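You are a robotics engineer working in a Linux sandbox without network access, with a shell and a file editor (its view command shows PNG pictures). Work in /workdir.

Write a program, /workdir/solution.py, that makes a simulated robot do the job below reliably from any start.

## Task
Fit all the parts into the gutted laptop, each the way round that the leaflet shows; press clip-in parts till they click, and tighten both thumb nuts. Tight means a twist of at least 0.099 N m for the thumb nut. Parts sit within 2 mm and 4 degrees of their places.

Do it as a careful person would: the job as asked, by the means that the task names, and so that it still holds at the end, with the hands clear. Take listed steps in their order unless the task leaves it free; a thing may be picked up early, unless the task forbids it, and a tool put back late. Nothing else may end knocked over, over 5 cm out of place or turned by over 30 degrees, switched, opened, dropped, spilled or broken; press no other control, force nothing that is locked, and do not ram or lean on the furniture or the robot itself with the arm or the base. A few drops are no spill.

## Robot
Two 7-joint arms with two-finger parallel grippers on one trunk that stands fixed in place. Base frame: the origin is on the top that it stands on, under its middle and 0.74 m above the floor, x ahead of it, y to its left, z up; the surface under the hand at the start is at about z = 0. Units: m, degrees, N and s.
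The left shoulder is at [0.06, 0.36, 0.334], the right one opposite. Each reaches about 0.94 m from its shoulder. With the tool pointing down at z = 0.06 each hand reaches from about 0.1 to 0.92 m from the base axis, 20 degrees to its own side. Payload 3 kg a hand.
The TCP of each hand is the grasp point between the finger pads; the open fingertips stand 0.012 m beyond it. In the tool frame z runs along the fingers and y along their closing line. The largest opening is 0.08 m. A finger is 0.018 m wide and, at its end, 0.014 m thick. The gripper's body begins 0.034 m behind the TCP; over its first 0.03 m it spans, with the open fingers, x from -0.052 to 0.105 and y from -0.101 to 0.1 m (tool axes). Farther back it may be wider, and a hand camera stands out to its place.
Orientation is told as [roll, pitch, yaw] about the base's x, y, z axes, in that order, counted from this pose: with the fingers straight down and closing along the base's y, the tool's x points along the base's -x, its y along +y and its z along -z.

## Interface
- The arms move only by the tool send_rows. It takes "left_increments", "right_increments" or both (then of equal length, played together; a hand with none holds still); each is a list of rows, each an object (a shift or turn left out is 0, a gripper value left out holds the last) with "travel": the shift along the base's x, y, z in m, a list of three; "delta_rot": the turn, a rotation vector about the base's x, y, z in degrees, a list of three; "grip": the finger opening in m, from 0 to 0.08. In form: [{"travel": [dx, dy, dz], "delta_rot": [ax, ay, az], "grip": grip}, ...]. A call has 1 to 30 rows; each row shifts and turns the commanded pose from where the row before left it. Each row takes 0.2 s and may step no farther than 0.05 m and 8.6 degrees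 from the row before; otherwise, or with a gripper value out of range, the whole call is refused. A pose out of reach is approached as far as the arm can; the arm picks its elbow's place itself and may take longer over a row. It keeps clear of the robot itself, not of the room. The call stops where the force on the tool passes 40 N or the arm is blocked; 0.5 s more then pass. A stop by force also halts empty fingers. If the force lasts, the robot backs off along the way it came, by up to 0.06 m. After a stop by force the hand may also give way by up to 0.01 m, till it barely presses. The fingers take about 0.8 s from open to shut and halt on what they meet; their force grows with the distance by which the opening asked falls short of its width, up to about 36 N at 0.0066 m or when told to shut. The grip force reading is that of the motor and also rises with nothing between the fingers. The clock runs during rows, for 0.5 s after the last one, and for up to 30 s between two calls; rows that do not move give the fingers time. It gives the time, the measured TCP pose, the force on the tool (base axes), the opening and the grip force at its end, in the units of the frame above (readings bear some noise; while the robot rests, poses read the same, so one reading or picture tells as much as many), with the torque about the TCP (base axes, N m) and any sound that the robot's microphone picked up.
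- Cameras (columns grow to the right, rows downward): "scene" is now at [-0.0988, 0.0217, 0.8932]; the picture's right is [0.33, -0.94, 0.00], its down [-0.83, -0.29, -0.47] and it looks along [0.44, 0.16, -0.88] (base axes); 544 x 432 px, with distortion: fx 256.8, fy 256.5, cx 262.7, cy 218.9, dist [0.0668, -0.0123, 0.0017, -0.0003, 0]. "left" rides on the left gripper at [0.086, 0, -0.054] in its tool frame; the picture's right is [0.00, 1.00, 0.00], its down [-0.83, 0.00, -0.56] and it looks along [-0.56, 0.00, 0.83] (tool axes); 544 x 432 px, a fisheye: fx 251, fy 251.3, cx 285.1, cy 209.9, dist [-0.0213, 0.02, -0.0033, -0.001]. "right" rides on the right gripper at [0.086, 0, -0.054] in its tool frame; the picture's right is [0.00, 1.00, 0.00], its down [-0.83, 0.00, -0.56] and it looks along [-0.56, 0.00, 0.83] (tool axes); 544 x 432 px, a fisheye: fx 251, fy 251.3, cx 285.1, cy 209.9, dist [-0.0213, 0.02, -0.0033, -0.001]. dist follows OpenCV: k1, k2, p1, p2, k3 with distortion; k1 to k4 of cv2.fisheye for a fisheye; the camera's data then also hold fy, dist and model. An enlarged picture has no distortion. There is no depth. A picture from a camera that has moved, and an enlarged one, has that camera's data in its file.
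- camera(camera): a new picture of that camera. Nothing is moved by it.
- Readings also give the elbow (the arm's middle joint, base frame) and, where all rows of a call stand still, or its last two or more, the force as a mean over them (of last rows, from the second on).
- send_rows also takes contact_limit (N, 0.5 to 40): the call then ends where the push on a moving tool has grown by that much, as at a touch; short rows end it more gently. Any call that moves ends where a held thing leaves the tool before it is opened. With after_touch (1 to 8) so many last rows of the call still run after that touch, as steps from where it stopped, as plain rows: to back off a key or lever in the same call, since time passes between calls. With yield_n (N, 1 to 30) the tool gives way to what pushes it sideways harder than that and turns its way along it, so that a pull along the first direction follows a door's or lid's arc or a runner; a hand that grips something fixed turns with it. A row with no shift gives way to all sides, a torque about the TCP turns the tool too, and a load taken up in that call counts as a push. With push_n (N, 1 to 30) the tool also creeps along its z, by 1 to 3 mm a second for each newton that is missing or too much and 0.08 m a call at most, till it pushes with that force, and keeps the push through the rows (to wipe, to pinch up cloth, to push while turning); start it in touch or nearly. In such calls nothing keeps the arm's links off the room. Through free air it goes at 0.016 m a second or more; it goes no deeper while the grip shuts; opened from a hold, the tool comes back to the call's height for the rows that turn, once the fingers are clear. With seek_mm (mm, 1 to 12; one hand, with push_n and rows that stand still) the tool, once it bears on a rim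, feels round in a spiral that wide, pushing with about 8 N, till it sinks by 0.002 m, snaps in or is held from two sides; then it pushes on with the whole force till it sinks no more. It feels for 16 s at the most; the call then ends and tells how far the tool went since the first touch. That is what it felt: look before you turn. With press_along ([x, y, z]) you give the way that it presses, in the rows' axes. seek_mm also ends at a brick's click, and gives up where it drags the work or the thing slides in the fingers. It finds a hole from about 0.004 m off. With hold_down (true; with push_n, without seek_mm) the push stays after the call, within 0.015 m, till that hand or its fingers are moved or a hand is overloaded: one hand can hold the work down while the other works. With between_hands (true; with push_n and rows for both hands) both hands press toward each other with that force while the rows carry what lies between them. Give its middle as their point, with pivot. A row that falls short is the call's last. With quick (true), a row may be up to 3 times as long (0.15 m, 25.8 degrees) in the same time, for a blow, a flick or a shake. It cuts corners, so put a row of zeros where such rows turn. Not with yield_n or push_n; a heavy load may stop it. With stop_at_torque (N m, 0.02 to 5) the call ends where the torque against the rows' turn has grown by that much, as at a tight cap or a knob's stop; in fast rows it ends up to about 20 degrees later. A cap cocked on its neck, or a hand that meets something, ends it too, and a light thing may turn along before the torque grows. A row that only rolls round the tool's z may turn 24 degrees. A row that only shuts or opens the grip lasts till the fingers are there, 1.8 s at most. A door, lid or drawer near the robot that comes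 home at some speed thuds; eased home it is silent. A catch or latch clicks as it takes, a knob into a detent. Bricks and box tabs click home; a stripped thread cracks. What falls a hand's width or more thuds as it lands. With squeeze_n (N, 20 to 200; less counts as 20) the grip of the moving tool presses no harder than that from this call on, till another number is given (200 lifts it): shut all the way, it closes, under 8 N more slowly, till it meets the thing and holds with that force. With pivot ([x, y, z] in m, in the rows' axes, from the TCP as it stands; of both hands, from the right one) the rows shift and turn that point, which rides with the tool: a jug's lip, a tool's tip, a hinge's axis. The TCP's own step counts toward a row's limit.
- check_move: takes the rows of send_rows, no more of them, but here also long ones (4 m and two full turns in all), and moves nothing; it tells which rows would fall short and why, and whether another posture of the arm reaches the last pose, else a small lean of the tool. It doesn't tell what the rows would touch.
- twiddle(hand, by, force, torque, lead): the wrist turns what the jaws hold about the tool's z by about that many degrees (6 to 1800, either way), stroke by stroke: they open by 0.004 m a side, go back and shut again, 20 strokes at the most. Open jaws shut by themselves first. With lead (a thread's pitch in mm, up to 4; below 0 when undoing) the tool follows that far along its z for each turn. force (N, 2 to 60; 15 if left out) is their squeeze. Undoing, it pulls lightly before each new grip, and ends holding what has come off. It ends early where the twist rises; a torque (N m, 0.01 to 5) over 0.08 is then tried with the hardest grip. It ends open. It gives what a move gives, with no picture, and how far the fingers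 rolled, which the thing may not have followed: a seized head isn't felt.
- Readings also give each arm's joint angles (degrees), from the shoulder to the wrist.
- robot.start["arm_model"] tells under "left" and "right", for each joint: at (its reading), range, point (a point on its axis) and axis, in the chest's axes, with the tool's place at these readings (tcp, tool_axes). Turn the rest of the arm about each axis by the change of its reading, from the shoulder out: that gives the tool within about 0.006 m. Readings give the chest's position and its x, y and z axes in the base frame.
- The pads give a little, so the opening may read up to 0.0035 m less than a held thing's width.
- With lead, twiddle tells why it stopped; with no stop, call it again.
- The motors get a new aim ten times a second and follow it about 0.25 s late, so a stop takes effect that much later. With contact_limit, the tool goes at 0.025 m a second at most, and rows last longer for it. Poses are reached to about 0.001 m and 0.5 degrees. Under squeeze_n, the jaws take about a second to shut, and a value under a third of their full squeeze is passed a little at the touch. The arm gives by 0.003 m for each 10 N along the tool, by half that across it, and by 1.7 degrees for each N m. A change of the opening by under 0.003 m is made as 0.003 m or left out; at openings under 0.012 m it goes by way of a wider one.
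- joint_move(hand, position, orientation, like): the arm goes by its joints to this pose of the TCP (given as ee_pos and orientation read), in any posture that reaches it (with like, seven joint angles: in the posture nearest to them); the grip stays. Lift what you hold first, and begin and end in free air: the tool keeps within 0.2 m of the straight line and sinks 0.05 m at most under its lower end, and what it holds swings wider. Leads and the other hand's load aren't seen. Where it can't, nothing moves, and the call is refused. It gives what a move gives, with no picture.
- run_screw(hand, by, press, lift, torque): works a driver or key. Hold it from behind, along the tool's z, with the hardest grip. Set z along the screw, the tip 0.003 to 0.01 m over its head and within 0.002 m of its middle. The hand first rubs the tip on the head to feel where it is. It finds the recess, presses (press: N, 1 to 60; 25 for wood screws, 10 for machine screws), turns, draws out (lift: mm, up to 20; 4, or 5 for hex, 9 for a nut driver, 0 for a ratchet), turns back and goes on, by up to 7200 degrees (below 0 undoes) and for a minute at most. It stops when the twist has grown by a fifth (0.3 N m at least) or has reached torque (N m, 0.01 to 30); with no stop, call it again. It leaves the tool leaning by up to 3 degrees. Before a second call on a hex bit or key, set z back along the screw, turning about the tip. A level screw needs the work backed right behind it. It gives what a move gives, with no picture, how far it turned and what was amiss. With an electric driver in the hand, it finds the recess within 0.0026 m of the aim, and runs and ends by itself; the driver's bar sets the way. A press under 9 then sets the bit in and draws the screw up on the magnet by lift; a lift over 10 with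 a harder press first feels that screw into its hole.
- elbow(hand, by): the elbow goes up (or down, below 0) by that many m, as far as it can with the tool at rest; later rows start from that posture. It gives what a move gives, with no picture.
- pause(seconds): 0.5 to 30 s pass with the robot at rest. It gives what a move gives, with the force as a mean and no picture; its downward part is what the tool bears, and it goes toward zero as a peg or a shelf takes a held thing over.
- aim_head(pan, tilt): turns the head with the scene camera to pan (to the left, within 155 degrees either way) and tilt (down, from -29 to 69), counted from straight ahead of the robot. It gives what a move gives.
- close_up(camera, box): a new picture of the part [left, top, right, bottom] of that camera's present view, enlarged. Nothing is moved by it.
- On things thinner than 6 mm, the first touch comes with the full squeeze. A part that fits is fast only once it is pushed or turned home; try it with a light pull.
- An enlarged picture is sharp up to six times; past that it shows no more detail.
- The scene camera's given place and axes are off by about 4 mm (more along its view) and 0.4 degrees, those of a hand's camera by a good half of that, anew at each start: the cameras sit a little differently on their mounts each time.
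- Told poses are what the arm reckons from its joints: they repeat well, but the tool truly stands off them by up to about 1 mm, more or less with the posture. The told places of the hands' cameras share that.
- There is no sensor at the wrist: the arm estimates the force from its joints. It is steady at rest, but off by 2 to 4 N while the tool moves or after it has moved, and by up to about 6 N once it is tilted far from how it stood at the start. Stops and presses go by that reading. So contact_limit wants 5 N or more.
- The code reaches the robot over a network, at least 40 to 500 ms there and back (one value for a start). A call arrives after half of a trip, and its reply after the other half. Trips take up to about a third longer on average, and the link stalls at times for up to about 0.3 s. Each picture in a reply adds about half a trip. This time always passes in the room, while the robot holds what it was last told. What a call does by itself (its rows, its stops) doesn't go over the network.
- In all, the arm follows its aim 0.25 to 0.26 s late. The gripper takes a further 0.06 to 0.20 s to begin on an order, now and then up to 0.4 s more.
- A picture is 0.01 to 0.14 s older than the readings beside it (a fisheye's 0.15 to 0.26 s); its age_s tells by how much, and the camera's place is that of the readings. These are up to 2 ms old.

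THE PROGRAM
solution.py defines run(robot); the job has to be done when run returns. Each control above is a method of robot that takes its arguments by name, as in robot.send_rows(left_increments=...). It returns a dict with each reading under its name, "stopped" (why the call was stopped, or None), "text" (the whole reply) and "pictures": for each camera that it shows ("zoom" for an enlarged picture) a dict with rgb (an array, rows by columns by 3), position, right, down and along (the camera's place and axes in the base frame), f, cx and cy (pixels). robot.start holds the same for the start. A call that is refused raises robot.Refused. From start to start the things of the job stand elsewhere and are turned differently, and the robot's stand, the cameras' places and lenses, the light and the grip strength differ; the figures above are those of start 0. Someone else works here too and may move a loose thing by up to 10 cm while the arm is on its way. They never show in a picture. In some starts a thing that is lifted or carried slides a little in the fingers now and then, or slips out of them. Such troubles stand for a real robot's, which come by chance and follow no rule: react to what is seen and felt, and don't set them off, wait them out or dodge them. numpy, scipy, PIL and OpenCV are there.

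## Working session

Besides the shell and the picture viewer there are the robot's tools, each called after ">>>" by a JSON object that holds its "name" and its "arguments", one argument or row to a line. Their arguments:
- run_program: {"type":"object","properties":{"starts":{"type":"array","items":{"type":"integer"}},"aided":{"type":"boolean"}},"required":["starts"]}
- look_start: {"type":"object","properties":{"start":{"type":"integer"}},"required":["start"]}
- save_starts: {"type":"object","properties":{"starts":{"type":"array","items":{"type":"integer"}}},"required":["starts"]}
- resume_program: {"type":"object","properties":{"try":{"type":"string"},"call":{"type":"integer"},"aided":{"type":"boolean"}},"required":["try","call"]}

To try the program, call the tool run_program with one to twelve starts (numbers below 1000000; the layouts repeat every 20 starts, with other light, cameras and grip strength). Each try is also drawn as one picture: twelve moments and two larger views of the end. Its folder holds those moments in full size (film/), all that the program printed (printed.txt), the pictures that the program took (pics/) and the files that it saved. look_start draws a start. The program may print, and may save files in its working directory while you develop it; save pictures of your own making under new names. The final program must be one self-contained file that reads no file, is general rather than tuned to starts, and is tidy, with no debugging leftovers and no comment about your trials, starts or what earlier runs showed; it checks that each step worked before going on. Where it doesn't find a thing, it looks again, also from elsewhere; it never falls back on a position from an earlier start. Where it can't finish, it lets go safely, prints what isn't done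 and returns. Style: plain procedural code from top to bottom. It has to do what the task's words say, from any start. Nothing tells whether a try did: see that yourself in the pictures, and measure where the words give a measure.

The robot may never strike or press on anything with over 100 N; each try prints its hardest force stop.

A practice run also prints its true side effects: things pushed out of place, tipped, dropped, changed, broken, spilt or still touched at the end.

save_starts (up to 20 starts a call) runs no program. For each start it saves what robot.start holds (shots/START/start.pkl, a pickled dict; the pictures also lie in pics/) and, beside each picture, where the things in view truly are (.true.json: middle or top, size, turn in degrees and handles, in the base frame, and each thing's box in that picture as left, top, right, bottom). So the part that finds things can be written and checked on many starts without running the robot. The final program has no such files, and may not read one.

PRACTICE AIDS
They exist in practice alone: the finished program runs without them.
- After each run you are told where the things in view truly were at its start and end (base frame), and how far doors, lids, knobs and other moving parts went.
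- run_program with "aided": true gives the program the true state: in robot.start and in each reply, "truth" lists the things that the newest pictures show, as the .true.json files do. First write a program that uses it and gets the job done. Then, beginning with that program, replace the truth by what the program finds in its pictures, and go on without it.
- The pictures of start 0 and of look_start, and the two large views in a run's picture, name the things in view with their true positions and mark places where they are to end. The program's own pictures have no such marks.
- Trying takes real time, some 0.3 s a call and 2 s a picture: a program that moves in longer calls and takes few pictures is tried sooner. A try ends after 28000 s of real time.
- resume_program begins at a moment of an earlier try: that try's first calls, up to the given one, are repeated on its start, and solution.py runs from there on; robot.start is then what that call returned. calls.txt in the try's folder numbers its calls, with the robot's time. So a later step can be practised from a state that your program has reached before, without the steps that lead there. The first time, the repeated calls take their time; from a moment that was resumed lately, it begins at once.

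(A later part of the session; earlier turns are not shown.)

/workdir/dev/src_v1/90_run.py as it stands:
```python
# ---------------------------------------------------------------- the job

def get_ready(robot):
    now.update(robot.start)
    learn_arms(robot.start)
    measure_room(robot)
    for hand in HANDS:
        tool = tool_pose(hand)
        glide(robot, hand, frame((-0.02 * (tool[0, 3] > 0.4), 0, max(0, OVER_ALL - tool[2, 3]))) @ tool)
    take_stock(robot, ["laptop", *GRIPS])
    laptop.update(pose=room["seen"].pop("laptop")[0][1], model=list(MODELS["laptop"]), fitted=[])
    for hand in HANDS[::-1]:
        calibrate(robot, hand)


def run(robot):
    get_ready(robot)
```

```bash
cd /workdir; cat src/50_finding.py src/60_locating.py
```

```text
# ---------------------------------------------------------------- finding a thing in a picture

def radius(model):
    return max(norm(shape["rim"], axis=1).max() for shape in model)


def paint(model, to_pixels, size):
    """The model's colour and height in each pixel, drawn slice by slice from the bottom up."""
    colour, height, slices = np.full((*size, 3), TABLE, np.uint8), np.full(size, -1.0, np.float32), []
    for k, shape in enumerate(model):
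        levels = np.linspace(shape["low"], shape["high"], int(np.ceil((shape["high"] - shape["low"]) / (0.4 * MM))) + 1)
        rims = to_pixels(np.concatenate(np.broadcast_arrays(shape["rim"], levels[:, None, None]), axis=2)[..., :3])
        rims = np.clip(rims * 16, -2 ** 20, 2 ** 20).astype(np.int32)
        if rims.max((0, 1)).min() > 0 and (rims.min((0, 1)) < (16 * size[1], 16 * size[0])).all():
            side = [shape["shade"] * c for c in shape["colour"]]
            slices += [(z, k, rim, shape["colour"] if z == levels[-1] else side) for z, rim in zip(levels, rims)]
    for z, _, rim, tone in sorted(slices, key=lambda s: s[:2]):
        cv2.fillPoly(colour, [rim], tone, cv2.LINE_8, 4)
        cv2.fillPoly(height, [rim], float(z), cv2.LINE_8, 4)
    return colour, height


def tint_and_light(rgb):
    """The tint as a complex number, which white glare leaves as it is, and the brightness."""
    red, green, blue = np.moveaxis(rgb, -1, 0)
    return red - 0.94 * green + 1j * (blue - 1.01 * green), rgb.mean(-1)


def likeness(view, colour):
    """How much each pixel looks like the colour, in shade or under glare, from 0 to 1."""
    if colour not in view["maps"]:
        tint, light = tint_and_light(view["rgb"][::2, ::2] * arms[view["hand"]]["gain"])
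        own_tint, own_light = tint_and_light(np.float32(colour))
        if abs(own_tint) > 20:
            like = np.exp(-0.5 * (np.angle(tint / own_tint) / 0.26) ** 2) * np.clip(2.4 * np.abs(tint / own_tint) - 0.5, 0, 1)
        else:
            lighter = np.log((light + 30) / (own_light + 30))
            lighter = np.clip(lighter, -0.1 if colour == DARK else -9, 0 if colour in (STEEL, WHITE) else 9)
            like = np.exp(-0.5 * ((np.abs(tint) / (8 + 0.06 * light)) ** 4 + (lighter / 0.28) ** 2))
        view["maps"][colour] = np.float32(like)
    return view["maps"][colour]


def stencils(model, pixel):
    """For each colour of the model, and for the ground about it, where it lies when seen from above."""
    half = int(radius(model) / pixel) + 5
    fine = 3 * (2 * half + 1)
    colour, height = paint(model, lambda p: 3 * p[..., :2] / pixel + (fine - 1) / 2, (fine, fine))
    masks = {tone: (colour == tone).all(2) & (height >= 0) for tone in {s["colour"] for s in model} - {HOLE}}
    away = cv2.distanceTransform(np.uint8(height < 0), cv2.DIST_L2, 3)
    masks["ground"] = (away > 3) & (away < 12)
    masks = {tone: cv2.resize(np.float32(mask), None, fx=1 / 3, fy=1 / 3, interpolation=cv2.INTER_AREA) ** 2
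             for tone, mask in masks.items()}
    return {tone: mask for tone, mask in masks.items() if mask.sum() > 1}, np.median(height[height >= 0])


def search(kind, view, near, reach, turns=180, fineness=14):
    """The poses within reach of one, at its level, where the picture's colours suit the thing: (score, pose)."""
    model = MODELS[kind]
    pixel = np.clip(radius(model) / fineness, 0.5 * MM, 60 * MM / fineness)
    masks, top = stencils(model, pixel)
    half = len(next(iter(masks.values()))) // 2
    steps = np.arange(-int(reach / pixel) - half - 1, int(reach / pixel) + half + 2) * pixel
    x, y = np.meshgrid(steps + near[0, 3], steps + near[1, 3])
    pixels = project(view, np.dstack([x, y, 0 * x + near[2, 3] + top]))
    open_view = sample(1 - view["hidden"], pixels, cv2.INTER_NEAREST)
    blur, maps = 0.25 * pixel * view["f"] / norm(view["pose"][:3, 3] - near[:3, 3]), {}
    for tone in masks:
        image = likeness(view, tone) if tone != "ground" else np.maximum.reduce(
            [likeness(view, TABLE), likeness(view, PINK), likeness(view, DARK) * (near[2, 3] > 8 * MM),
             0.25 - 0.25 * likeness(view, model[0]["colour"])])
        maps[tone] = np.where(open_view, sample(cv2.GaussianBlur(image, (0, 0), blur), pixels / 2), np.float32(0.2))
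    turns = min(turns, ALIKE_AFTER.get(kind, 360) / 2) * (ALIKE_AFTER.get(kind, 360) > 90)
    yaws = heading(near) + np.linspace(-turns, turns, 2 * int(turns * DEGREE * radius(model) / pixel / 2.2) + 1)
    weights = {tone: 2 if tone == "ground" else min(1, mask.sum() / 20) for tone, mask in masks.items()}
    scores = []
    for yaw in yaws:
        spin, total = cv2.getRotationMatrix2D((half, half), -yaw, 1), 0
        for tone, mask in masks.items():
            share = cv2.matchTemplate(maps[tone], cv2.warpAffine(mask, spin, mask.shape) / mask.sum(), cv2.TM_CCORR)
            total = total + weights[tone] * np.log(np.maximum(share, 0) + 0.02)
        scores.append(np.exp(total / sum(weights.values())))
    best, which = np.max(scores, axis=0), np.argmax(scores, axis=0)
    rows, cols = np.nonzero((best >= cv2.dilate(best, np.ones((half, half), np.uint8))) & (best > 0.25))
    found = [(best[r, c], flat(x[0, c + half], y[r + half, 0], near[2, 3], yaws[which[r, c]])) for r, c in zip(rows, cols)]
    return sorted(found, key=lambda f: -f[0])


def edge_points(model):
    """Points on the upper and lower rims, the way each rim runs there, and whether it is a lower one."""
    found, spacing = [], np.clip(radius(model) / 60, 0.6 * MM, 1.2 * MM)
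    for shape in model:
        if shape["sharp"]:
            side = np.roll(shape["rim"], -1, 0) - shape["rim"]
            length = norm(side, axis=1)
            ends = np.cumsum(length)
            count = max(12, int(ends[-1] / spacing))
            along = (np.arange(count) + 0.5) * ends[-1] / count
            k = np.searchsorted(ends, along)
            way = side[k] / length[k, None]
            xy = shape["rim"][k] + side[k] - way * (ends[k] - along)[:, None]
            for lower, z in enumerate([shape["high"]] + [shape["low"]] * int(shape["high"] - shape["low"] > 0.7 * MM)):
                found.append(np.c_[xy, np.full(count, z), way, np.zeros(count), np.full(count, lower)])
    return np.vstack(found)


def visible_edges(model, edges, pose, view):
    """The edge points that the view should show, the picture's normal at each, and the step in colour across it."""
    colour, height = paint(model, lambda p: project(view, carry(pose, p)), view["hidden"].shape)
    points, way, lower = edges[:, :3], edges[:, 3:6], edges[:, 6] > 0
    pixels = project(view, carry(pose, points))
    run = project(view, carry(pose, points + 0.1 * MM * way)) - pixels
    normal = run[:, ::-1] * (1, -1) / (norm(run, axis=1)[:, None] + 1e-9)
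    eye = carry(inv(pose), view["pose"][:3, 3]) - points
    sides = pixels[:, None] + normal[:, None] * np.array([[-2.0], [2.0]])
    step = np.diff(sample(colour, sides, cv2.INTER_NEAREST).astype(float), axis=1)[:, 0]
    seen = (pixels > 5).all(1) & (pixels < np.array(height.shape[::-1]) - 6).all(1) & (np.abs(step).sum(1) > 8)
    seen &= ~lower | (way[:, 1] * eye[:, 0] - way[:, 0] * eye[:, 1] > 0.05 * eye[:, 2])
    seen &= carry(inv(view["pose"]) @ pose, points)[:, 2] > 0.03
    seen &= sample(height, sides, cv2.INTER_NEAREST).min(1) < points[:, 2] + 0.25 * MM
    seen &= sample(view["hidden"], pixels, cv2.INTER_NEAREST)[:, 0] == 0
    return points[seen], normal[seen], step[seen], view["f"] / norm(eye[seen], axis=1)


def find_edges(view, pixels, normal, step, reach):
    """Where along its normal each edge lies in the picture, and how clear it is."""
    reach = np.maximum(reach, 2.0)[:, None]
    span = int(reach.max()) + 3
    offsets = np.arange(-span, span + 1.0)
    line = pixels[:, None] + normal[:, None] * offsets[:, None]
    slope = np.gradient(sum(sample(view["rgb"], line + k * normal[:, None, ::-1] * (1, -1)) for k in (-2, 0, 2)) / 3, axis=1)
    size = norm(slope, axis=2)
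    agree = np.einsum("nsc,nc->ns", slope, step / norm(step, axis=1)[:, None]) / (size + 1e-6)
    peak = (size >= np.roll(size, 1, 1)) & (size > np.roll(size, -1, 1)) & (np.abs(offsets) <= reach)
    score = peak * size / (size + 6) * (1.5 + agree) * np.exp(-0.7 * (offsets / reach) ** 2)
    each, best = np.arange(len(pixels)), np.clip(score.argmax(1), 1, 2 * span - 1)
    a, b, c = (size[each, best + k] for k in (-1, 0, 1))
    shift = offsets[best] + np.clip(0.5 * (a - c) / np.minimum(a - 2 * b + c, -1e-6), -0.5, 0.5)
    clear = (score[each, best] > 0) * b ** 2 / (b ** 2 + 16) * np.where(agree[each, best] > 0, 1, 0.3)
    return pixels + normal * shift[:, None], clear


def fit(model, guess, spread, view, reach):
    """Move the model from a guess until its edges lie on the picture's: (pose, covariance, share of edges found)."""
    edges, pose, firmness = edge_points(model), guess, inv(spread)
    for turn_number in range(9):
        if turn_number % 3 == 0:
            points, normal, step, scale = visible_edges(model, edges, pose, view)
            if len(points) < 15:
                return guess, spread, 0.0
        span = np.maximum(max(0.4 * MM, reach * 0.68 ** turn_number), 2 / scale)
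        target, clear = find_edges(view, project(view, carry(pose, points)), normal, step, span * scale)
        trust = clear * min(1, 25 / len(points)) / ((0.1 * MM) ** 2 + (0.4 / scale) ** 2)
        for _ in range(3):
            in_camera = inv(view["pose"]) @ pose
            seen = carry(in_camera, points)
            miss = ((project(view, carry(pose, points)) - target) * normal).sum(1) / scale
            pull = np.c_[normal, -(normal * seen[:, :2]).sum(1) / seen[:, 2]] @ in_camera[:3, :3]
            slope = np.c_[pull, np.cross(points, pull)] * (view["f"] / seen[:, 2] / scale)[:, None]
            weight = trust / (1 + (miss / (0.45 * span)) ** 2) ** 2
            total = slope.T @ (slope * weight[:, None]) + firmness
            pose = pose @ nudge(-np.linalg.solve(total, slope.T @ (weight * miss) + firmness @ difference(inv(guess) @ pose)))
    contrast = np.minimum(norm(step, axis=1), 60)
    return pose, inv(total), np.average(clear * (np.abs(miss) < np.maximum(0.25 * MM, 1 / scale)), weights=contrast)


# ---------------------------------------------------------------- where the things are

laptop = {}     # its pose, its model with all that is fitted so far, and those parts' poses in it
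DRIFT = doubt(0.25, 0.2, 0.05, 0.08)        # what a move of the arm adds to the doubt about a thing's pose


def moved(model, pose, sharp=True):
    return [dict(shape, rim=shape["rim"] @ pose[:2, :2].T + pose[:2, 3], low=shape["low"] + pose[2, 3],
                 high=shape["high"] + pose[2, 3], sharp=shape["sharp"] and sharp) for shape in model]


def corners(model):
    return np.vstack([np.c_[shape["rim"], np.full(len(shape["rim"]), shape[level])]
                      for shape in model for level in ("low", "high")])


def levelled(pose, level):
    return flat(pose[0, 3], pose[1, 3], level, heading(pose))


def tilt(pose):
    return np.degrees(np.arccos(min(1, abs(pose[2, 2]))))


def within(kind, pose, point, margin=0.0):
    rim = MODELS[kind][0]["rim"]
    return (np.abs(carry(inv(pose), point)[..., :2]) < rim.max(0) + margin).all(-1)


def could_lie(kind, pose):
    """Whether a loose part can be here: on the table, and not in the place of a fitted twin."""
    twins = [laptop["pose"] @ place for name, place in laptop.get("fitted", []) if name == kind]
    return pose[0, 3] > room["front"] - 0.02 and room_gap(pose[None, :3, 3])[0] > 0 \
        and all(apart(pose, twin) > 0.015 for twin in twins)


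def as_fitted(view):
    """The view as it should be of the laptop alone, with what is fitted in it."""
    if "drawn" not in view["maps"]:
        drawn = paint(laptop["model"], lambda p: project(view, carry(laptop["pose"], p)), view["hidden"].shape)[0]
        view["maps"]["drawn"] = dict(view, rgb=np.float32(drawn) / arms[view["hand"]]["gain"], maps={})
    return view["maps"]["drawn"]


def sightings(kind, views, near, reach):
    """Where the views show a loose thing of this kind, the surest first: (score, pose)."""
    model, level = MODELS[kind], TRAY if kind in CARDS else 5 * MM if kind == "main board" else 0
    found = []
    for view in views:
        centre = view["point"] if near is None else near[:3, 3]
        start = flat(*centre[:2], level if near is None else max(centre[2], 0), -90)
        found += [(score, pose, view) for score, pose in search(kind, view, start, reach, 40 if kind == "laptop" else 180)
                  if could_lie(kind, pose)]
    checked = []
    for score, pose, view in sorted(found, key=lambda f: -f[0])[:12]:
        if laptop and within("laptop", laptop["pose"], pose[:3, 3]):
            score -= max([0] + [own for own, _ in search(kind, as_fitted(view), pose, 4 * MM, 5)])
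        spread = doubt(4, 5, 4 if kind == "main board" else 0.5, 6)
        pose, _, share = fit(model, pose, spread, view, max(3 * MM, radius(model) / 20))
        checked.append((score * share, pose))
    distinct = []
    for score, pose in sorted(checked, key=lambda f: -f[0]):
        if score > 0.15 and all(apart(pose, better) > 0.015 for _, better in distinct):
            distinct.append((score, pose))
    return distinct


def find_leaflet():
    """Find the leaflet's foot: a strip of light paper, as long as the sheet is wide, with bare table before it."""
    found, bright = [], [np.float32(view["rgb"] @ arms[view["hand"]]["gain"] > 3 * 135) for view in room["views"]]
    for yaw in range(-110, -69):
        axes = flat(room["back"] - 0.26, (room["left"] + room["right"]) / 2, 0, yaw)
        ground = carry(axes, np.dstack(np.meshgrid(np.arange(-1, 1, 0.003), np.arange(-0.2, 0.2, 0.003), 0)))
        table, paper, count = 0, 0, 0.01
        for view, light in zip(room["views"], bright):
            pixels = project(view, ground)
            shown = sample(1 - view["hidden"], pixels, cv2.INTER_NEAREST) * (ground[..., 0] < room["back"] - 0.05)
            table = np.maximum(table, shown * sample(likeness(view, TABLE), pixels / 2))
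            paper, count = paper + shown * sample(light, pixels), count + shown
        strip = int(LEAFLET / 0.003), 3
        score = cv2.blur(table, strip)[:-3] * cv2.blur(paper / count * (1 - table), strip)[3:]
        row, column = np.unravel_index(score.argmax(), score.shape)
        found.append((score.max(), flat(*ground[row + 2, column], yaw)))
    score, foot = max(found, key=lambda f: f[0])
    if score < 0.15:
        raise Trouble("the leaflet is not in sight")
    room["leaflet"] = foot
    return score


def take_stock(robot, kinds, turned=0):
    """Survey the table and note where the things of these kinds seem to be."""
    survey(robot, turned)
    if "leaflet" not in room:
        find_leaflet()
    room["seen"] = {}
    for kind in sorted(kinds, key=lambda k: -radius(MODELS[k])):
        larger = [(name, found[0][1]) for name, found in room["seen"].items() if found and name != "laptop"]
        found = [(score * (0.4 if any(within(*thing, pose[:3, 3]) for thing in larger) else 1), pose)
                 for score, pose in sightings(kind, room["views"], None, 0.25)]
        room["seen"][kind] = sorted(found, key=lambda f: -f[0])[:4]


def settle(kind, pose, view):
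    """Fit a loose thing closely; where it seems to lie flat on the table or on the tray, use that knowledge."""
    model, eye = MODELS[kind], view["pose"][:3, 3]
    pose, spread, share = fit(model, pose, doubt(3, 4, 3, 4), view, 2.5 * MM)
    tried, top = [(share - 0.2, (pose, spread, share))], carry(pose, (0, 0, model[0]["high"]))
    for level in arms[view["hand"]]["level"] + np.array([0, TRAY][:1 + (kind in CARDS)]):
        x, y, _ = eye + (top - eye) * (eye[2] - level - model[0]["high"]) / (eye[2] - top[2])
        found = fit(model, flat(x, y, level, heading(pose)), doubt(1.5, 0.35, 0.15, 2), view, 1.2 * MM)
        tried.append((found[2] - 0.02 * abs(pose[2, 3] - level) / (MM + 2 * np.sqrt(spread[2, 2])), found))
    return max(tried, key=lambda t: t[0])[1]


def look_over(robot, point, height, reach, turned=0):
    """A view of a point from above, by the nearer hand that can get there."""
    for hand in sorted(HANDS, key=lambda h: strain(h, point)):
        try:
            overlook(robot, hand, point, height, turned)
            return picture_of(robot, hand, point, reach)
        except Trouble:
            continue
    raise Trouble("no hand can look there")


def strain(hand, point):
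    return abs(norm(arms[hand]["points"][0, :2] - point[:2]) - 0.46) + 0.08 * arms[hand]["parked"]


def locate(robot, kind):
    """Find a loose part from close by: where it was last seen, and failing that anywhere on the table."""
    for turned in (None, 90, -90):
        if turned is not None:
            print(f"Looking all over the table for the {kind}.")
            take_stock(robot, room["seen"], turned)
        places = room["seen"][kind]
        while places:
            near = places.pop(0)[1]
            for aside in (0, 100):
                view = look_over(robot, near[:3, 3], 0.2, 0.16, aside)
                found = sightings(kind, [view], near, 0.13)
                good = [pose for score, pose in found if score > max(0.28, 0.7 * found[0][0])]
                if good:
                    pose = min(good, key=lambda p: apart(p, near))
                    places[:] = [(1, pose)] + [(s, p) for s, p in places if apart(p, pose) > 0.015]
                    return settle(kind, pose, view)[0], view
    raise Trouble(f"the {kind} is nowhere to be seen")


def find_laptop(robot):
    """Find the laptop anew, by its rim and by whatever is fitted in it."""
    for turned in (0, 90, -90):
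        view = look_over(robot, laptop["pose"][:3, 3], OVER_ALL, 0.3, turned)
        for pose in [laptop["pose"]] + [p for _, p in search("laptop", view, levelled(laptop["pose"], 0), 0.13, 40)[:3]]:
            pose = fit(laptop["model"], pose, doubt(8, 3, 0.3, 3), view, 9 * MM)[0]
            pose, _, share = fit(laptop["model"], pose, doubt(3, 2, 0.3, 1), view, 2.5 * MM)
            if share > 0.45:
                laptop.update(pose=pose, lost=False)
                return
    raise Trouble("the laptop is not to be found")


def calibrate(robot, hand):
    """Feel the laptop's floor, view it from several sides, and work out how the camera truly sits on the hand."""
    spots = carry(laptop["pose"], np.array([(85, -70, 0), (85, 35, 0), (-15, 35, 0), (-44, -70, 0)]) * MM)
    spot = min(spots, key=lambda point: strain(hand, point))
    plain = bearing_of(hand, spot)
    above = go(robot, hand, [upright(*spot[:2], CRUISE, plain + aside) for aside in (0, 45, -45, 90, -90)])
    grip(robot, hand, 0)
    floor = raised(above, 10 * MM + TIP - CRUISE)
    glide(robot, hand, raised(floor, 6 * MM))
    level = lower(robot, hand, raised(floor, -4 * MM), steer=False) - 4 * MM
    if abs(level) > 3 * MM:
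        raise Trouble(f"the {hand} hand does not feel the laptop's floor")
    glide(robot, hand, above)
    grip(robot, hand, 0.08)
    views = []
    for aside, height, ahead in ((0, 0.25, 0.05), (0, 0.075, 0), (-80, 0.09, -0.02), (-160, 0.12, -0.04),
                                 (80, 0.09, -0.02), (150, 0.12, -0.04), (30, 0.15, 0.06), (-40, 0.12, -0.05)):
        pose = upright(*carry(flat(*spot[:2], height, plain + aside), (-ahead, 0, 0)), plain + aside)
        if reachable(hand, pose):
            go(robot, hand, [pose])
            views.append(picture_of(robot, hand, spot, 0.16))
    place, mount = levelled(laptop["pose"], level), np.eye(4)
    for spread, reach in ((doubt(6, 4, 0.4, 1), 9 * MM), (doubt(2, 2, 0.4, 0.5), 2.5 * MM), (doubt(2, 2, 0.4, 0.5), MM)):
        seen = []
        for view in views:
            view["pose"] = view["told"] @ mount
            pose, unsure, share = fit(laptop["model"], place, spread, view, reach)
            if share > 0.3:
                seen.append((view["told"], inv(view["pose"]) @ pose, inv(np.linalg.cholesky(unsure + DRIFT))))

        def misses(x):
            truly = place @ flat(x[6], x[7], 0, x[8] / DEGREE)
            return np.concatenate([x[:6] / (5 * MM, 5 * MM, 5 * MM, 0.006, 0.006, 0.006)] + [
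                scale @ difference(inv(told @ nudge(x[:6]) @ relative) @ truly) for told, relative, scale in seen])

        if len(seen) < 3:
            raise Trouble(f"the {hand} camera cannot make out the laptop")
        x = least_squares(misses, np.zeros(9), loss="soft_l1", x_scale=MM).x
        place, mount = place @ flat(x[6], x[7], 0, x[8] / DEGREE), nudge(x[:6])
    arms[hand]["mount"], arms[hand]["level"], laptop["pose"] = mount, level, place
```

```bash
cd /workdir; cat src/70_handling.py
```

```text
# ---------------------------------------------------------------- choosing how to take a part

def grips(kind):
    """Each way to hold a part while it is fitted: the tool's pose on the part, the width, how early to let go."""
    leans = (0, 15, -15) if kind in CARDS else (0, 15, -15, 28)
    for (rank, (x, y, line, width, tip, early)), flip, lean in itertools.product(enumerate(GRIPS[kind]), (0, 180), leans):
        tool = flat(x * MM, y * MM, tip * MM, flip + 90 * (line == "x")) @ tips_at(4 * MM * np.sign(lean), 0, 0, 0, lean)
        yield {"cost": 2 * min(rank, 1) + rank / 2 + abs(lean) / 5, "tool": tool, "width": width * MM, "early": early * MM,
               "opening": width * MM + (0.008 if kind == "main board" else 0.012), "exact": True}


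def rough_grips(kind):
    """Ways to hold a part just to move it: off its middle, leaning, and a small one also across its corners."""
    for x, y, wide, deep, tip in HANDLES[kind]:
        small = radius(MODELS[kind]) < 0.03 and kind not in CARDS
        for yaw, lean, along, aside in itertools.product(range(0, 360, 15 if small else 90), (0, 15, -15, 28, -24, 38, 46),
                                                         (0, 0.5, -0.5, 1, -1), (0, 1, -1)):
            length, width = np.abs(turn(z=yaw)[:2, :2]) @ (wide, deep) * MM
            reach, opening = length / 2 - (0.012 if length > 0.06 else -0.004 * small), 0.08 if aside else width + 0.012
            if width < 0.069 and (kind not in CARDS or abs(lean) < 20 and not aside):
                tool = flat(x * MM, y * MM, tip * MM, yaw) @ tips_at(
                    along * reach + 4 * MM * np.sign(lean), aside * (0.036 - width / 2), 0, 0, lean)
                yield {"cost": abs(lean) / 10 + 3 * along ** 2 + 4 * abs(aside) + 2 * abs(np.sin(2 * yaw * DEGREE)),
                       "tool": tool, "width": width, "opening": opening, "exact": False}


def variants(kind, pose):
    return [pose @ flat(0, 0, 0, spin) for spin in range(0, 360, ALIKE_AFTER.get(kind, 360))]


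def finger_prints(tool, opening):
    """Points under the open fingertips."""
    return carry(tool, [(x, side * (opening / 2 + y), TIP) for x in (-0.008, 0, 0.008) for y in (0.002, 0.008, 0.014)
                        for side in (1, -1)])


def effort(hand, pose, hover):
    """How awkward it is to come down to a pose; infinite where the hand cannot."""
    joints = next(postures(hand, hover, then=pose, spare=0), None)
    if joints is None:
        return np.inf
    return abs(joints[4]) / 50 + max(0, 50 - joints[3]) / 10 + max(0, joints[3] - 160) / 8 + abs(joints[6] + 45) / 300 \
        + max(0, 6 - hand_gap(pose) / MM)


def cost_to_take(hand, kind, part, hold, view):
    """The cost of a grip where the part lies: the arm's effort, things under the fingers, earlier failures."""
    tool = part @ hold["tool"]
    prints = finger_prints(tool, hold["opening"])
    cost = effort(hand, tool, backed(tool, CRUISE)) if room_gap(prints).min() > MM else np.inf
    if view and np.isfinite(cost) and kind not in ("main board", "port board") and part[2, 3] < 5 * MM:
        bare = sample(likeness(view, TABLE), project(view, prints * (1, 1, 0)) / 2, outside=0.5)
        cost += 20 * (1 - np.minimum(1, 2 * bare).mean())
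    misses = [difference(inv(tool) @ failed) for failed in room["failed"]]
    return cost + 4 * sum(norm(miss[:3]) < 6 * MM and norm(miss[3:]) < 0.2 for miss in misses)


def seatings(kind, seat):
    """The grips with which each hand can set the part in its seat: (cost, hand, grip)."""
    found = []
    for hand, hold in itertools.product(HANDS, grips(kind)):
        tool = laptop["pose"] @ seat @ hold["tool"]
        found.append((hold["cost"] + effort(hand, tool, at_height(tool, CRUISE)) + 0.5 * arms[hand]["parked"], hand, hold))
    return sorted((f for f in found if np.isfinite(f[0])), key=lambda f: f[0])


def has_way(hand, tool):
    return any(route(hand, REST, joints, arms[other(hand)]["resting"])
               for joints in postures(hand, backed(tool, CRUISE), then=tool))


def best_plan(kind, parts, options, view=None, limit=np.inf):
    """The cheapest of the options (cost, hand, grip) on any of the part's like poses: (cost, hand, part, grip)."""
    best = limit, None, None, None
    for (cost, hand, hold), part in itertools.product(options, parts):
        if cost < best[0] - 0.3:
            cost += cost_to_take(hand, kind, part, hold, view)
            if cost < best[0] - 0.3 and has_way(hand, part @ hold["tool"]):
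                best = cost, hand, part, hold
    return best


def clear_place(robot, hand, kind, hold, options):
    """A pose on the bare table where this hand can lay the part, and from which it can then be fitted."""
    centre = corners(MODELS[kind]).mean(0) * (1, 1, 0)
    size = norm((corners(MODELS[kind]) - centre)[:, :2], axis=1).max() + 0.025
    middle = np.mean([arms[h]["points"][0, 1] for h in (hand, options[0][1])])
    areas = [np.array([0.38, y, 0]) for y in np.arange(room["right"] + 0.2, room["left"] - 0.15, 0.2)]
    for area in sorted(areas, key=lambda a: abs(a[1] - middle)):
        if within("laptop", laptop["pose"], area):
            continue
        view = look_over(robot, area, OVER_ALL, 0.3)
        grid = np.dstack(np.meshgrid(*[np.arange(-0.25, 0.25, 0.004)] * 2, 0)) + area
        bare = sample(np.uint8((likeness(view, TABLE) > 0.3) & (view["hidden"][::2, ::2] == 0)), project(view, grid) / 2)
        away = 0.004 * cv2.distanceTransform(np.pad(cv2.medianBlur(bare, 3), 1), cv2.DIST_L2, 3)[1:-1, 1:-1]
        spots = grid[::7, ::7][away[::7, ::7] > size]
        spots = sorted(spots[room_gap(spots + (0, 0, 0.03)) > size + 0.05], key=lambda s: norm(s - area))
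        for spot, yaw in itertools.product(spots[:40], range(0, 360, 45)):
            place = flat(spot[0], spot[1], arms[hand]["level"], yaw) @ frame(-centre)
            if cost_to_take(hand, kind, place, hold, None) < 2.5 \
                    and best_plan(kind, [place], options, None, options[0][0] + 3)[1]:
                return place
    raise Trouble(f"there is no room to lay the {kind} down")


# ---------------------------------------------------------------- taking and setting down a part

def view_of(robot, hand, kind, pose):
    return picture_of(robot, hand, carry(pose, corners(MODELS[kind]).mean(0)), 1.15 * radius(MODELS[kind]) + 0.012)


def pick(robot, hand, kind, part, hold):
    """Look at the part from above and from the grip's own side, close on it, and lift it."""
    def aim(height):
        tool = part @ hold["tool"]
        sunk = arms[hand]["level"] + 0.2 * MM - finger_prints(tool, hold["opening"])[:, 2].min()
        return backed(tool, tool[2, 3] + max(sunk, 0) + height)

    hover = backed(aim(0), CRUISE + 0.01)
    go(robot, hand, [at_height(hover @ frame((-ahead, 0, 0)), hover[2, 3]) for ahead in (0.06, 0.03, 0, -0.03)])
    grip(robot, hand, hold["opening"] + 0.02)
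    view = view_of(robot, hand, kind, part)
    part, spread, share = settle(kind, part, view)
    if share < 0.35 or not search(kind, view, part, 2 * MM, 2):
        raise Trouble(f"the {kind} is not where it was")
    room["failed"].append(aim(0))
    go(robot, hand, [backed(aim(0), CRUISE)], aim(0))
    glide(robot, hand, aim(0.026), pace=0.015)
    lower(robot, hand, aim(0.016), 10 * MM)
    part, spread, share = fit(MODELS[kind], part, spread + DRIFT, view_of(robot, hand, kind, part), 1.5 * MM)
    if share < 0.3 and hold["exact"]:
        raise Trouble(f"the {kind} is not where it was")
    grip(robot, hand, hold["opening"])
    if lower(robot, hand, aim(0), 4 * MM) > (0.8 * MM if hold["exact"] else 3 * MM):
        raise Trouble(f"the fingers met something on their way to the {kind}")
    grip(robot, hand, hold["width"] + 1.5 * MM)
    grip(robot, hand, hold["width"] - 2 * MM)
    gap = grip(robot, hand, 0)
    if gap < 5 * MM or hold["exact"] and not -4.5 * MM < gap - hold["width"] < 1.5 * MM:
        grip(robot, hand, hold["opening"])
        raise Trouble(f"the fingers did not close on the {kind}")
    in_hand = inv(tool_pose(hand)) @ part
    rim = carry(in_hand, corners(MODELS[kind]))
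    rim = rim[np.argmax(rim @ np.array(list(itertools.product((-1, 1), repeat=3))).T, axis=0)]
    arms[hand]["load"] = dict(hold, kind=kind, taken=in_hand, pose=in_hand, home=tool_pose(hand), gap=gap,
                              balls=np.c_[rim, np.full(8, 4 * MM)])
    room["seen"][kind].pop(0)
    glide(robot, hand, backed(tool_pose(hand), tool_pose(hand)[2, 3] + 0.012), pace=0.004)
    rise(robot, hand)
    check_load(robot, hand)
    room["failed"].pop()


def play(in_hand, *sigmas):
    """The covariance of a held part's pose, from millimetres and degrees along the tool's axes at the fingertips."""
    back, arm = in_hand[:3, :3].T, np.cross(np.eye(3), in_hand[:3, 3] - (0, 0, TIP))
    change = np.block([[back, -back @ arm], [0 * back, back]]) * np.multiply(sigmas, [MM] * 3 + [DEGREE] * 3)
    return change @ change.T


def holding(hand):
    load = arms[hand]["load"]
    return load is not None and now[hand + "_finger_gap"] > max(2 * MM, load["gap"] - (4 * MM if load["exact"] else 1))


def check_load(robot, hand):
    """See how the part sits in the fingers: as it was taken, shifted by their closing, or slid."""
    load, tool = arms[hand]["load"], tool_pose(hand)
    if not holding(hand):
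        raise Trouble(f"the {load['kind']} has slipped out")
    if not load["exact"]:
        return
    view, tried = view_of(robot, hand, load["kind"], tool @ load["taken"]), []
    for sigmas, reach, handicap in (((0.15, 0.3, 0.15, 0.5, 0.3, 0.4), 0.7, 0), ((0.2, 0.8, 0.4, 3, 0.5, 1.5), 2, 0.07),
                                    ((3, 0.8, 3, 3, 8, 1.5), 4, 0.3)):
        pose, _, share = fit(MODELS[load["kind"]], tool @ load["taken"], play(load["taken"], *sigmas), view, reach * MM)
        tried.append((share - handicap, handicap, inv(tool) @ pose))
    share, changed, load["pose"] = max(tried, key=lambda t: t[0])
    if share < 0.25 or tilt(load["tool"] @ load["pose"]) > 7:
        raise Trouble(f"the {load['kind']} has slid too far in the fingers")
    if changed:
        load["taken"] = load["pose"]


def check_laptop(robot, hand, point, spread, covered=()):
    """Measure the laptop's pose from where the hand is; give the covariance."""
    camera, load = carry(tool_pose(hand), CAMERA[:3, 3]), arms[hand]["load"]
    view = picture_of(robot, hand, point + 0.3 * (camera - point) * (1, 1, 0), 0.12)
    for shape in MODELS[load["kind"]][:3] if load else []:
        hide(view, carry(tool_pose(hand) @ load["pose"], corners([shape])), 5)
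    reach = 2 * np.sqrt(spread[0, 0]) + 0.6 * MM
    pose, unsure, share = fit(laptop["model"] + list(covered), laptop["pose"], spread, view, reach)
    laptop["lost"] = share < 0.35
    if laptop["lost"]:
        raise Trouble("the laptop is not where it was")
    laptop["pose"] = pose
    return unsure


def set_in(robot, hand, seat, resting):
    """Carry the held part over its seat, line it up by sight, and lower it till it rests; give how high it stays."""
    load = arms[hand]["load"]

    def aim(height):
        tool = laptop["pose"] @ seat @ inv(load["pose"])
        askew = np.degrees(np.arcsin(tool[2, 1])) * (load["kind"] in CARDS)
        return raised(tool @ frame((0, 0, TIP), turn(x=askew)) @ frame((0, 0, -TIP)), height)

    def line_up(unsure):
        check_load(robot, hand)
        return check_laptop(robot, hand, (laptop["pose"] @ seat)[:3, 3], unsure) + DRIFT

    go(robot, hand, [at_height(aim(0), CRUISE)], aim(0))
    unsure = line_up(doubt(1.5, 0.6, 0.15, 0.3))
    glide(robot, hand, aim(0.03), pace=0.01)
    lower(robot, hand, aim(0.022), 4 * MM)
    unsure = line_up(unsure)
    lower(robot, hand, aim(0.011), 4 * MM)
    for x, y in np.array([(0, 0), (0, 0), (0.8, 0), (-0.8, 0), (0, 0.8), (0, -0.8)]) * MM:
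        unsure = line_up(unsure)
        lower(robot, hand, frame((x, y, 0)) @ aim(max(4 * MM, resting + 1.5 * MM)), 1.5 * MM)
        left = lower(robot, hand, aim(load["early"]), 1.5 * MM, steer=False) + load["early"]
        if left < resting:
            return left
        glide(robot, hand, raised(tool_pose(hand), 0.013 - left), pace=0.004)
    raise Trouble(f"the {load['kind']} does not go into its place")


def let_go(robot, hand, room_to_open):
    grip(robot, hand, max(0.015, arms[hand]["load"]["width"] + 2 * room_to_open))
    arms[hand]["load"] = None
    glide(robot, hand, raised(tool_pose(hand), 0.018), pace=0.006)


def lay_down(robot, hand, tool):
    """Lower the held part till it stands, with the tool at this pose, and leave it there."""
    load = arms[hand]["load"]
    go(robot, hand, [backed(tool, CRUISE)], tool)
    glide(robot, hand, backed(tool, tool[2, 3] + 0.016), pace=0.01)
    lower(robot, hand, tool)
    room["seen"][load["kind"]].insert(0, (1, tool_pose(hand) @ load["pose"]))
    let_go(robot, hand, 4 * MM)


def press(robot, hand, kind, place, tool, since):
    """Press the part with the shut fingertips, held as the tool was; give how far over its place it stays."""
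    lean = np.degrees(np.arcsin(tool[2, 0]))
    down = tips_at(*carry(laptop["pose"] @ place, np.array(PRESS[kind]) * MM), heading(tool), lean * (abs(lean) > 8))
    go(robot, hand, [at_height(down, CRUISE)])
    grip(robot, hand, 0)
    glide(robot, hand, raised(down, 0.016), pace=0.015)
    lower(robot, hand, raised(down, 6 * MM), 5 * MM)
    rest = force(hand)
    lower(robot, hand, raised(down, -2 * MM), steer=False)
    gap = push(robot, hand, rest, 32 if kind in CLIP_IN else 12, since) - down[2, 3]
    glide(robot, hand, raised(down, 0.03), pace=0.01)
    return gap


def screw_down(robot, hand, left):
    """Run the held nut down its stud, of which so much is left, and tighten it; tell whether the twist was reached."""
    send(robot, hand, [{"delta_rot": [0, 0, -10]}] * 9)
    arms[hand]["load"], to_go = None, 360 * (left / PITCH + 2)
    while to_go > 0 and not now["stopped"]:
        now.update(robot.twiddle(hand=hand, by=float(np.clip(to_go, 120, 720)), lead=PITCH / MM, torque=TIGHT))
        to_go -= max(now["fingers rolled"], 120)
    reached = "torque" in str(now["stopped"])
    now.update(robot.twiddle(hand=hand, by=120, lead=PITCH / MM, torque=1.25 * TIGHT))
    glide(robot, hand, raised(tool_pose(hand), 0.018), pace=0.006)
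    return reached


def inspect(robot, hand, kind, seat, over):
    """Where the part lies in the laptop, seen from above, if that is in its seat and about so far over it."""
    point, expected = (laptop["pose"] @ seat)[:3, 3], raised(seat, over)
    overlook(robot, hand, point, 0.1, heading(tool_pose(hand)) - bearing_of(hand, point))
    grip(robot, hand, 0.06)
    check_laptop(robot, hand, point, doubt(1.2, 0.6, 0.15, 0.3), moved(MODELS[kind], expected, False))
    view = view_of(robot, hand, kind, laptop["pose"] @ expected)
    pose, _, share = fit(MODELS[kind], laptop["pose"] @ expected, doubt(1.5, 0.7, 1.5, 2), view, 2 * MM)
    place = inv(laptop["pose"]) @ pose
    if share < 0.45 or apart(place, seat) > 1.7 * MM or abs(heading(place)) > 3.5 or tilt(place) > 6:
        raise Trouble(f"the {kind} does not lie right in its place")
    return levelled(place, seat[2, 3])
```

```bash
cd /workdir; cat src/90_run.py; cat dev/wrap.py; cat solution.py; cat sm.sh lg.sh build.sh
```

```text
# ---------------------------------------------------------------- the job

TRIES = 3


def get_ready(robot):
    now.update(robot.start)
    learn_arms(robot.start)
    measure_room(robot)
    for hand in HANDS:
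        tool = tool_pose(hand)
        glide(robot, hand, frame((-0.02 * (tool[0, 3] > 0.4), 0, max(0, OVER_ALL - tool[2, 3]))) @ tool)
    take_stock(robot, ["laptop", *GRIPS])
    laptop.update(pose=room["seen"].pop("laptop")[0][1], model=list(MODELS["laptop"]), fitted=[], lost=False)
    for hand in HANDS[::-1]:
        calibrate(robot, hand)


def take(robot, kind, seat):
    """Find the part and pick it up in a grip that suits its seat, moving it out of a corner first if need be."""
    options = seatings(kind, seat)
    if not options:
        raise Trouble(f"no hand reaches the place of the {kind}")
    for bother in (6, 10, 20):
        part, view = locate(robot, kind)
        cost, hand, pose, hold = best_plan(kind, variants(kind, part), options, view)
        if cost > options[0][0] + bother:
            rough = [(h["cost"] + 0.5 * arms[side]["parked"], side, h) for h in rough_grips(kind) for side in HANDS]
            fetch = best_plan(kind, [part], sorted(rough, key=lambda r: r[0]), view, cost - options[0][0] - bother)
            hand, pose, hold = fetch[1:] if fetch[1] else (hand, pose, hold)
        if not hand:
            raise Trouble(f"no hand reaches the {kind}")
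        place = None if hold["exact"] else clear_place(robot, hand, kind, hold, options)
        pick(robot, hand, kind, pose, hold)
        if hold["exact"]:
            return hand
        lay_down(robot, hand, place @ hold["tool"])
    raise Trouble(f"the {kind} cannot be brought within a good grip")


def fit_part(robot, kind, seat):
    """Take a part, set it in, see that it lies right, and press or screw it home."""
    hand, since = take(robot, kind, seat), len(sounds)
    if kind == "thumb nut":
        left = set_in(robot, hand, raised(seat, 3 * MM), 4 * MM) + 3 * MM
    else:
        left = set_in(robot, hand, seat, arms[hand]["load"]["early"] + (4.5 * MM if kind in CLIP_IN else 1.5 * MM))
    tool = tool_pose(hand)
    room["seen"][kind].insert(0, (1, laptop["pose"] @ seat))
    if kind != "thumb nut":
        let_go(robot, hand, 1.2 * MM if kind in HEMMED_IN else 3 * MM)
    elif not screw_down(robot, hand, left):
        raise Trouble("the thumb nut does not get tight")
    place = inspect(robot, hand, kind, seat, min(left, 2 * MM) * (kind in CLIP_IN))
    if kind in PRESS:
        gap = press(robot, hand, kind, place, tool, since)
        if kind in CLIP_IN and not snapped(since):
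            gap = press(robot, hand, kind, seat, tool, since)
        if not snapped(since) and (kind in CLIP_IN or gap > 1.5 * MM):
            raise Trouble(f"the {kind} does not go home")
    room["seen"][kind].pop(0)
    laptop["model"] += moved(MODELS[kind], place)
    laptop["fitted"].append((kind, place))


def recover(robot):
    """Put back what is still held, note where a part that slipped out has fallen, and lift the hands."""
    for hand in HANDS:
        load = arms[hand]["load"]
        if holding(hand):
            lay_down(robot, hand, load["home"])
        elif load:
            room["seen"][load["kind"]].insert(0, (1, levelled(tool_pose(hand) @ load["pose"], 0)))
            arms[hand]["load"] = None
        rise(robot, hand)
    if laptop["lost"]:
        find_laptop(robot)


def do_step(robot, kind, seat):
    room["failed"] = []
    for attempt in range(TRIES):
        try:
            if attempt:
                recover(robot)
            fit_part(robot, kind, seat)
            return True
        except Trouble as trouble:
            print(f"Trouble: {trouble}.")
    return False


def run(robot):
    get_ready(robot)
    for kind, *foot in STEPS:
        if not do_step(robot, kind, frame(np.array(foot) * MM)):
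            break
    for hand in HANDS:
        park(robot, hand)
import sys,time,pickle,traceback
sys.path.insert(0,'/workdir/dev')
import numpy as np, cv2
import main as m
np.set_printoptions(suppress=True,linewidth=200)
LOG=open('log.txt','w',buffering=1); T0=time.time(); N=dict(pic=0,call=0)
def log(*a): print('%4d %5.0f'%(N['call'],time.time()-T0),*a,file=LOG)
def ps(p):
    e=m.Rotation.from_matrix(p[:3,:3]).as_euler('xyz',degrees=True); return '(%.2f %.2f %.2f | %.2f %.2f %.2f)'%(*(p[:3,3]*1e3),*e)
class Proxy:
    def __init__(s,r): s._r=r; s.start=r.start; s.Refused=r.Refused
    def __getattr__(s,name):
        f=getattr(s._r,name)
        def call(**k):
            N['call']+=1
            try: r=f(**k)
            except s.Refused as e: log(name,'REFUSED',e); N['call']-=1; raise
            if name in('camera','close_up','aim_head','check_move'): return r
            h=k.get('hand') or ('left' if 'left_increments' in k else 'right')
            opt={a:b for a,b in k.items() if 'increments' not in a and a not in('hand','position','orientation','like')}
            dq=np.abs(np.array(k['like'])-r[h+'_joint angles']).max().round() if 'like' in k else ''
            extra=[l for l in r['text'].split('\n') if not l.startswith(('left_','right_','time_s','chest','head pan','stopped in')) and 'joints allow' not in l]
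            rows=k.get(h+'_increments')
            if rows: dq=np.round(np.sum([x.get('travel',[0,0,0]) for x in rows],0)*1e3,1).tolist(),np.round(np.sum([x.get('delta_rot',[0,0,0]) for x in rows],0),1).tolist()
            log(name[:4],h[0],opt or '',dq,'t',r['time_s'],'(%.1f %.1f %.1f)'%tuple(np.array(r[h+'_ee_pos'])*1e3),r[h+'_orientation'],'F',r[h+'_contact_force'],'gap',r[h+'_finger_gap'],'gf',r[h+'_gripper_force'],'STOP %s'%r['stopped'] if r['stopped'] else '',' / '.join(extra)[:400])
            return r
        return call
def pack(v):
    d={k:x for k,x in v.items() if k not in('rgb','hidden','maps')}
    d['jpg']=cv2.imencode('.jpg',np.clip(v['rgb'][...,::-1]*0.85,0,255).astype(np.uint8),[1,96,cv2.IMWRITE_JPEG_SAMPLING_FACTOR,cv2.IMWRITE_JPEG_SAMPLING_FACTOR_444])[1]; d['hid']=cv2.imencode('.png',v['hidden'])[1]; return d
_pic=m.picture_of
def pic(robot,hand,point,reach):
    v=_pic(robot,hand,point,reach); v['n']=N['pic']; N['pic']+=1; v['hand']=hand; v['tool']=m.tool_pose(hand)
    pickle.dump(pack(v),open('v_%03d.pkl'%v['n'],'wb')); log('picture',v['n'],hand,np.round(point,3),reach); return v
m.picture_of=pic
def save(tag):
    room={k:v for k,v in m.room.items() if k!='views'}
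    pickle.dump((room,m.arms,{k:v for k,v in m.now.items() if k!='pictures'},m.laptop,N['call']),open('ck_%s.pkl'%tag,'wb')); log('CHECKPOINT',tag,'call',N['call'])
def load(path,robot):
    r,a,n,l,c=pickle.load(open(path,'rb')); m.room.update(r); m.arms.update(a); m.now.update(n); m.now.update(robot.start); m.laptop.update(l); m.laptop.setdefault('lost',False); [x.setdefault('shade',0.55) for x in m.laptop['model']]; [m.arms[h].update(resting=m.balls(h,m.REST),parked=m.arms[h]['parked'] and abs(m.posture(h)-m.REST).max()<20) for h in m.HANDS]; N['call']=c; m.room['views']=[]
def trace(name,show):
    f=getattr(m,name)
    def g(*a,**k):
        t=time.time()
        try: r=f(*a,**k)
        except m.Trouble as e: log('<'+name,'TROUBLE',e); raise
        log('<'+name,'%.1fs'%(time.time()-t),show(a,r)); return r
    setattr(m,name,g)
def sd(c): 
    s=np.sqrt(np.diag(c)); return '±(%.2f %.2f %.2f | %.2f %.2f %.2f)'%(*(s[:3]*1e3),*np.degrees(s[3:]))
_fit=m.fit
def fit(model,guess,spread,view,reach):
    r=_fit(model,guess,spread,view,reach)
    if sys._getframe(1).f_code.co_name not in('sightings','calibrate'):
        log('   fit',sys._getframe(1).f_code.co_name,'v',view.get('n'),ps(r[0]),'d',ps(m.inv(guess)@r[0]),sd(r[1]),'share %.2f'%r[2])
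    return r
m.fit=fit
trace('locate',lambda a,r:(a[1],ps(r[0])))
trace('calibrate',lambda a,r:(a[1],ps(m.arms[a[1]]['mount']),ps(m.laptop['pose'])))
trace('best_plan',lambda a,r:(round(r[0],1),r[1],round(m.heading(r[2])),ps(r[3]['tool']),r[3]['exact']) if r[1] else None)
trace('clear_place',lambda a,r:ps(r))
trace('pick',lambda a,r:ps(m.arms[a[1]]['load']['pose']@a[4]['tool']))
trace('set_in',lambda a,r:round(r*1e3,1))
trace('press',lambda a,r:round(r*1e3,1))
trace('screw_down',lambda a,r:r)
trace('find_leaflet',lambda a,r:(r,ps(m.room['leaflet'])))
trace('inspect',lambda a,r:ps(m.inv(a[3])@r))
trace('fit_part',lambda a,r:a[1])
trace('recover',lambda a,r:'')
_pick=m.pick
def pick(*a):
    _pick(*a); save('picked%d'%len(m.laptop['fitted']))
m.pick=pick
def steps(robot,a=None,b=19,go_on=True):
    a=len(m.laptop['fitted']) if a is None else a
    for n,(kind,*foot) in list(enumerate(m.STEPS))[a:b]:
        log('STEP',n,kind)
        ok=m.do_step(robot,kind,m.frame(np.array(foot)*m.MM))
        if not ok:
            log('FAILED',n,kind); print('FAILED',n,kind)
            if not go_on: break
            try: m.recover(robot)
            except m.Trouble as e: print(e)
            m.laptop['fitted'].append(('none',np.eye(4)))
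        save('done%d'%n)
    for h in m.HANDS: m.park(robot,h)
def whole(robot,b=19):
    robot=Proxy(robot); m.get_ready(robot); save('ready'); steps(robot,0,b)
import sys; sys.path.insert(0,'/workdir/dev')
from wrap import *
def run(robot):
    whole(robot)
# summary of a run: traces, sounds, stops
sh /workdir/lg.sh '/ <\|heard\|STOP\|REFUSED\|STEP\|FAILED/p' | grep -v "${X:-<zzz}" | sed 's/ [0-9.]*s / /; s/send [lr] .*heard/heard/'
d=${D:-$(ls -d /workdir/runs/* | tail -1)}; sed -n "$1" $d/log.txt | sed 's/np.float64//g; s/-0\.0\b/0/g; s/\b0\.0\b/0/g; s/(\[0, 0, 0\], \[0, 0, 0\])//; s/, \[0, 0, 0\])/)/; s/ t [0-9.]* / /; s/  */ /g' | cut -c1-${W:-230}
cat /workdir/src/[0-9]*.py > /workdir/dev/main.py
```

```bash
cd /workdir; sh build.sh; python -c "import sys; sys.path.insert(0,'dev'); import main"; df -h /workdir | tail -1; du -sh runs; ls runs | tail -5
```

```text
/dev/vda        252G  2.6G   79G   4% /
1.1G	runs
039_start1
040_start10
040_start3
041_start0
042_start0
```

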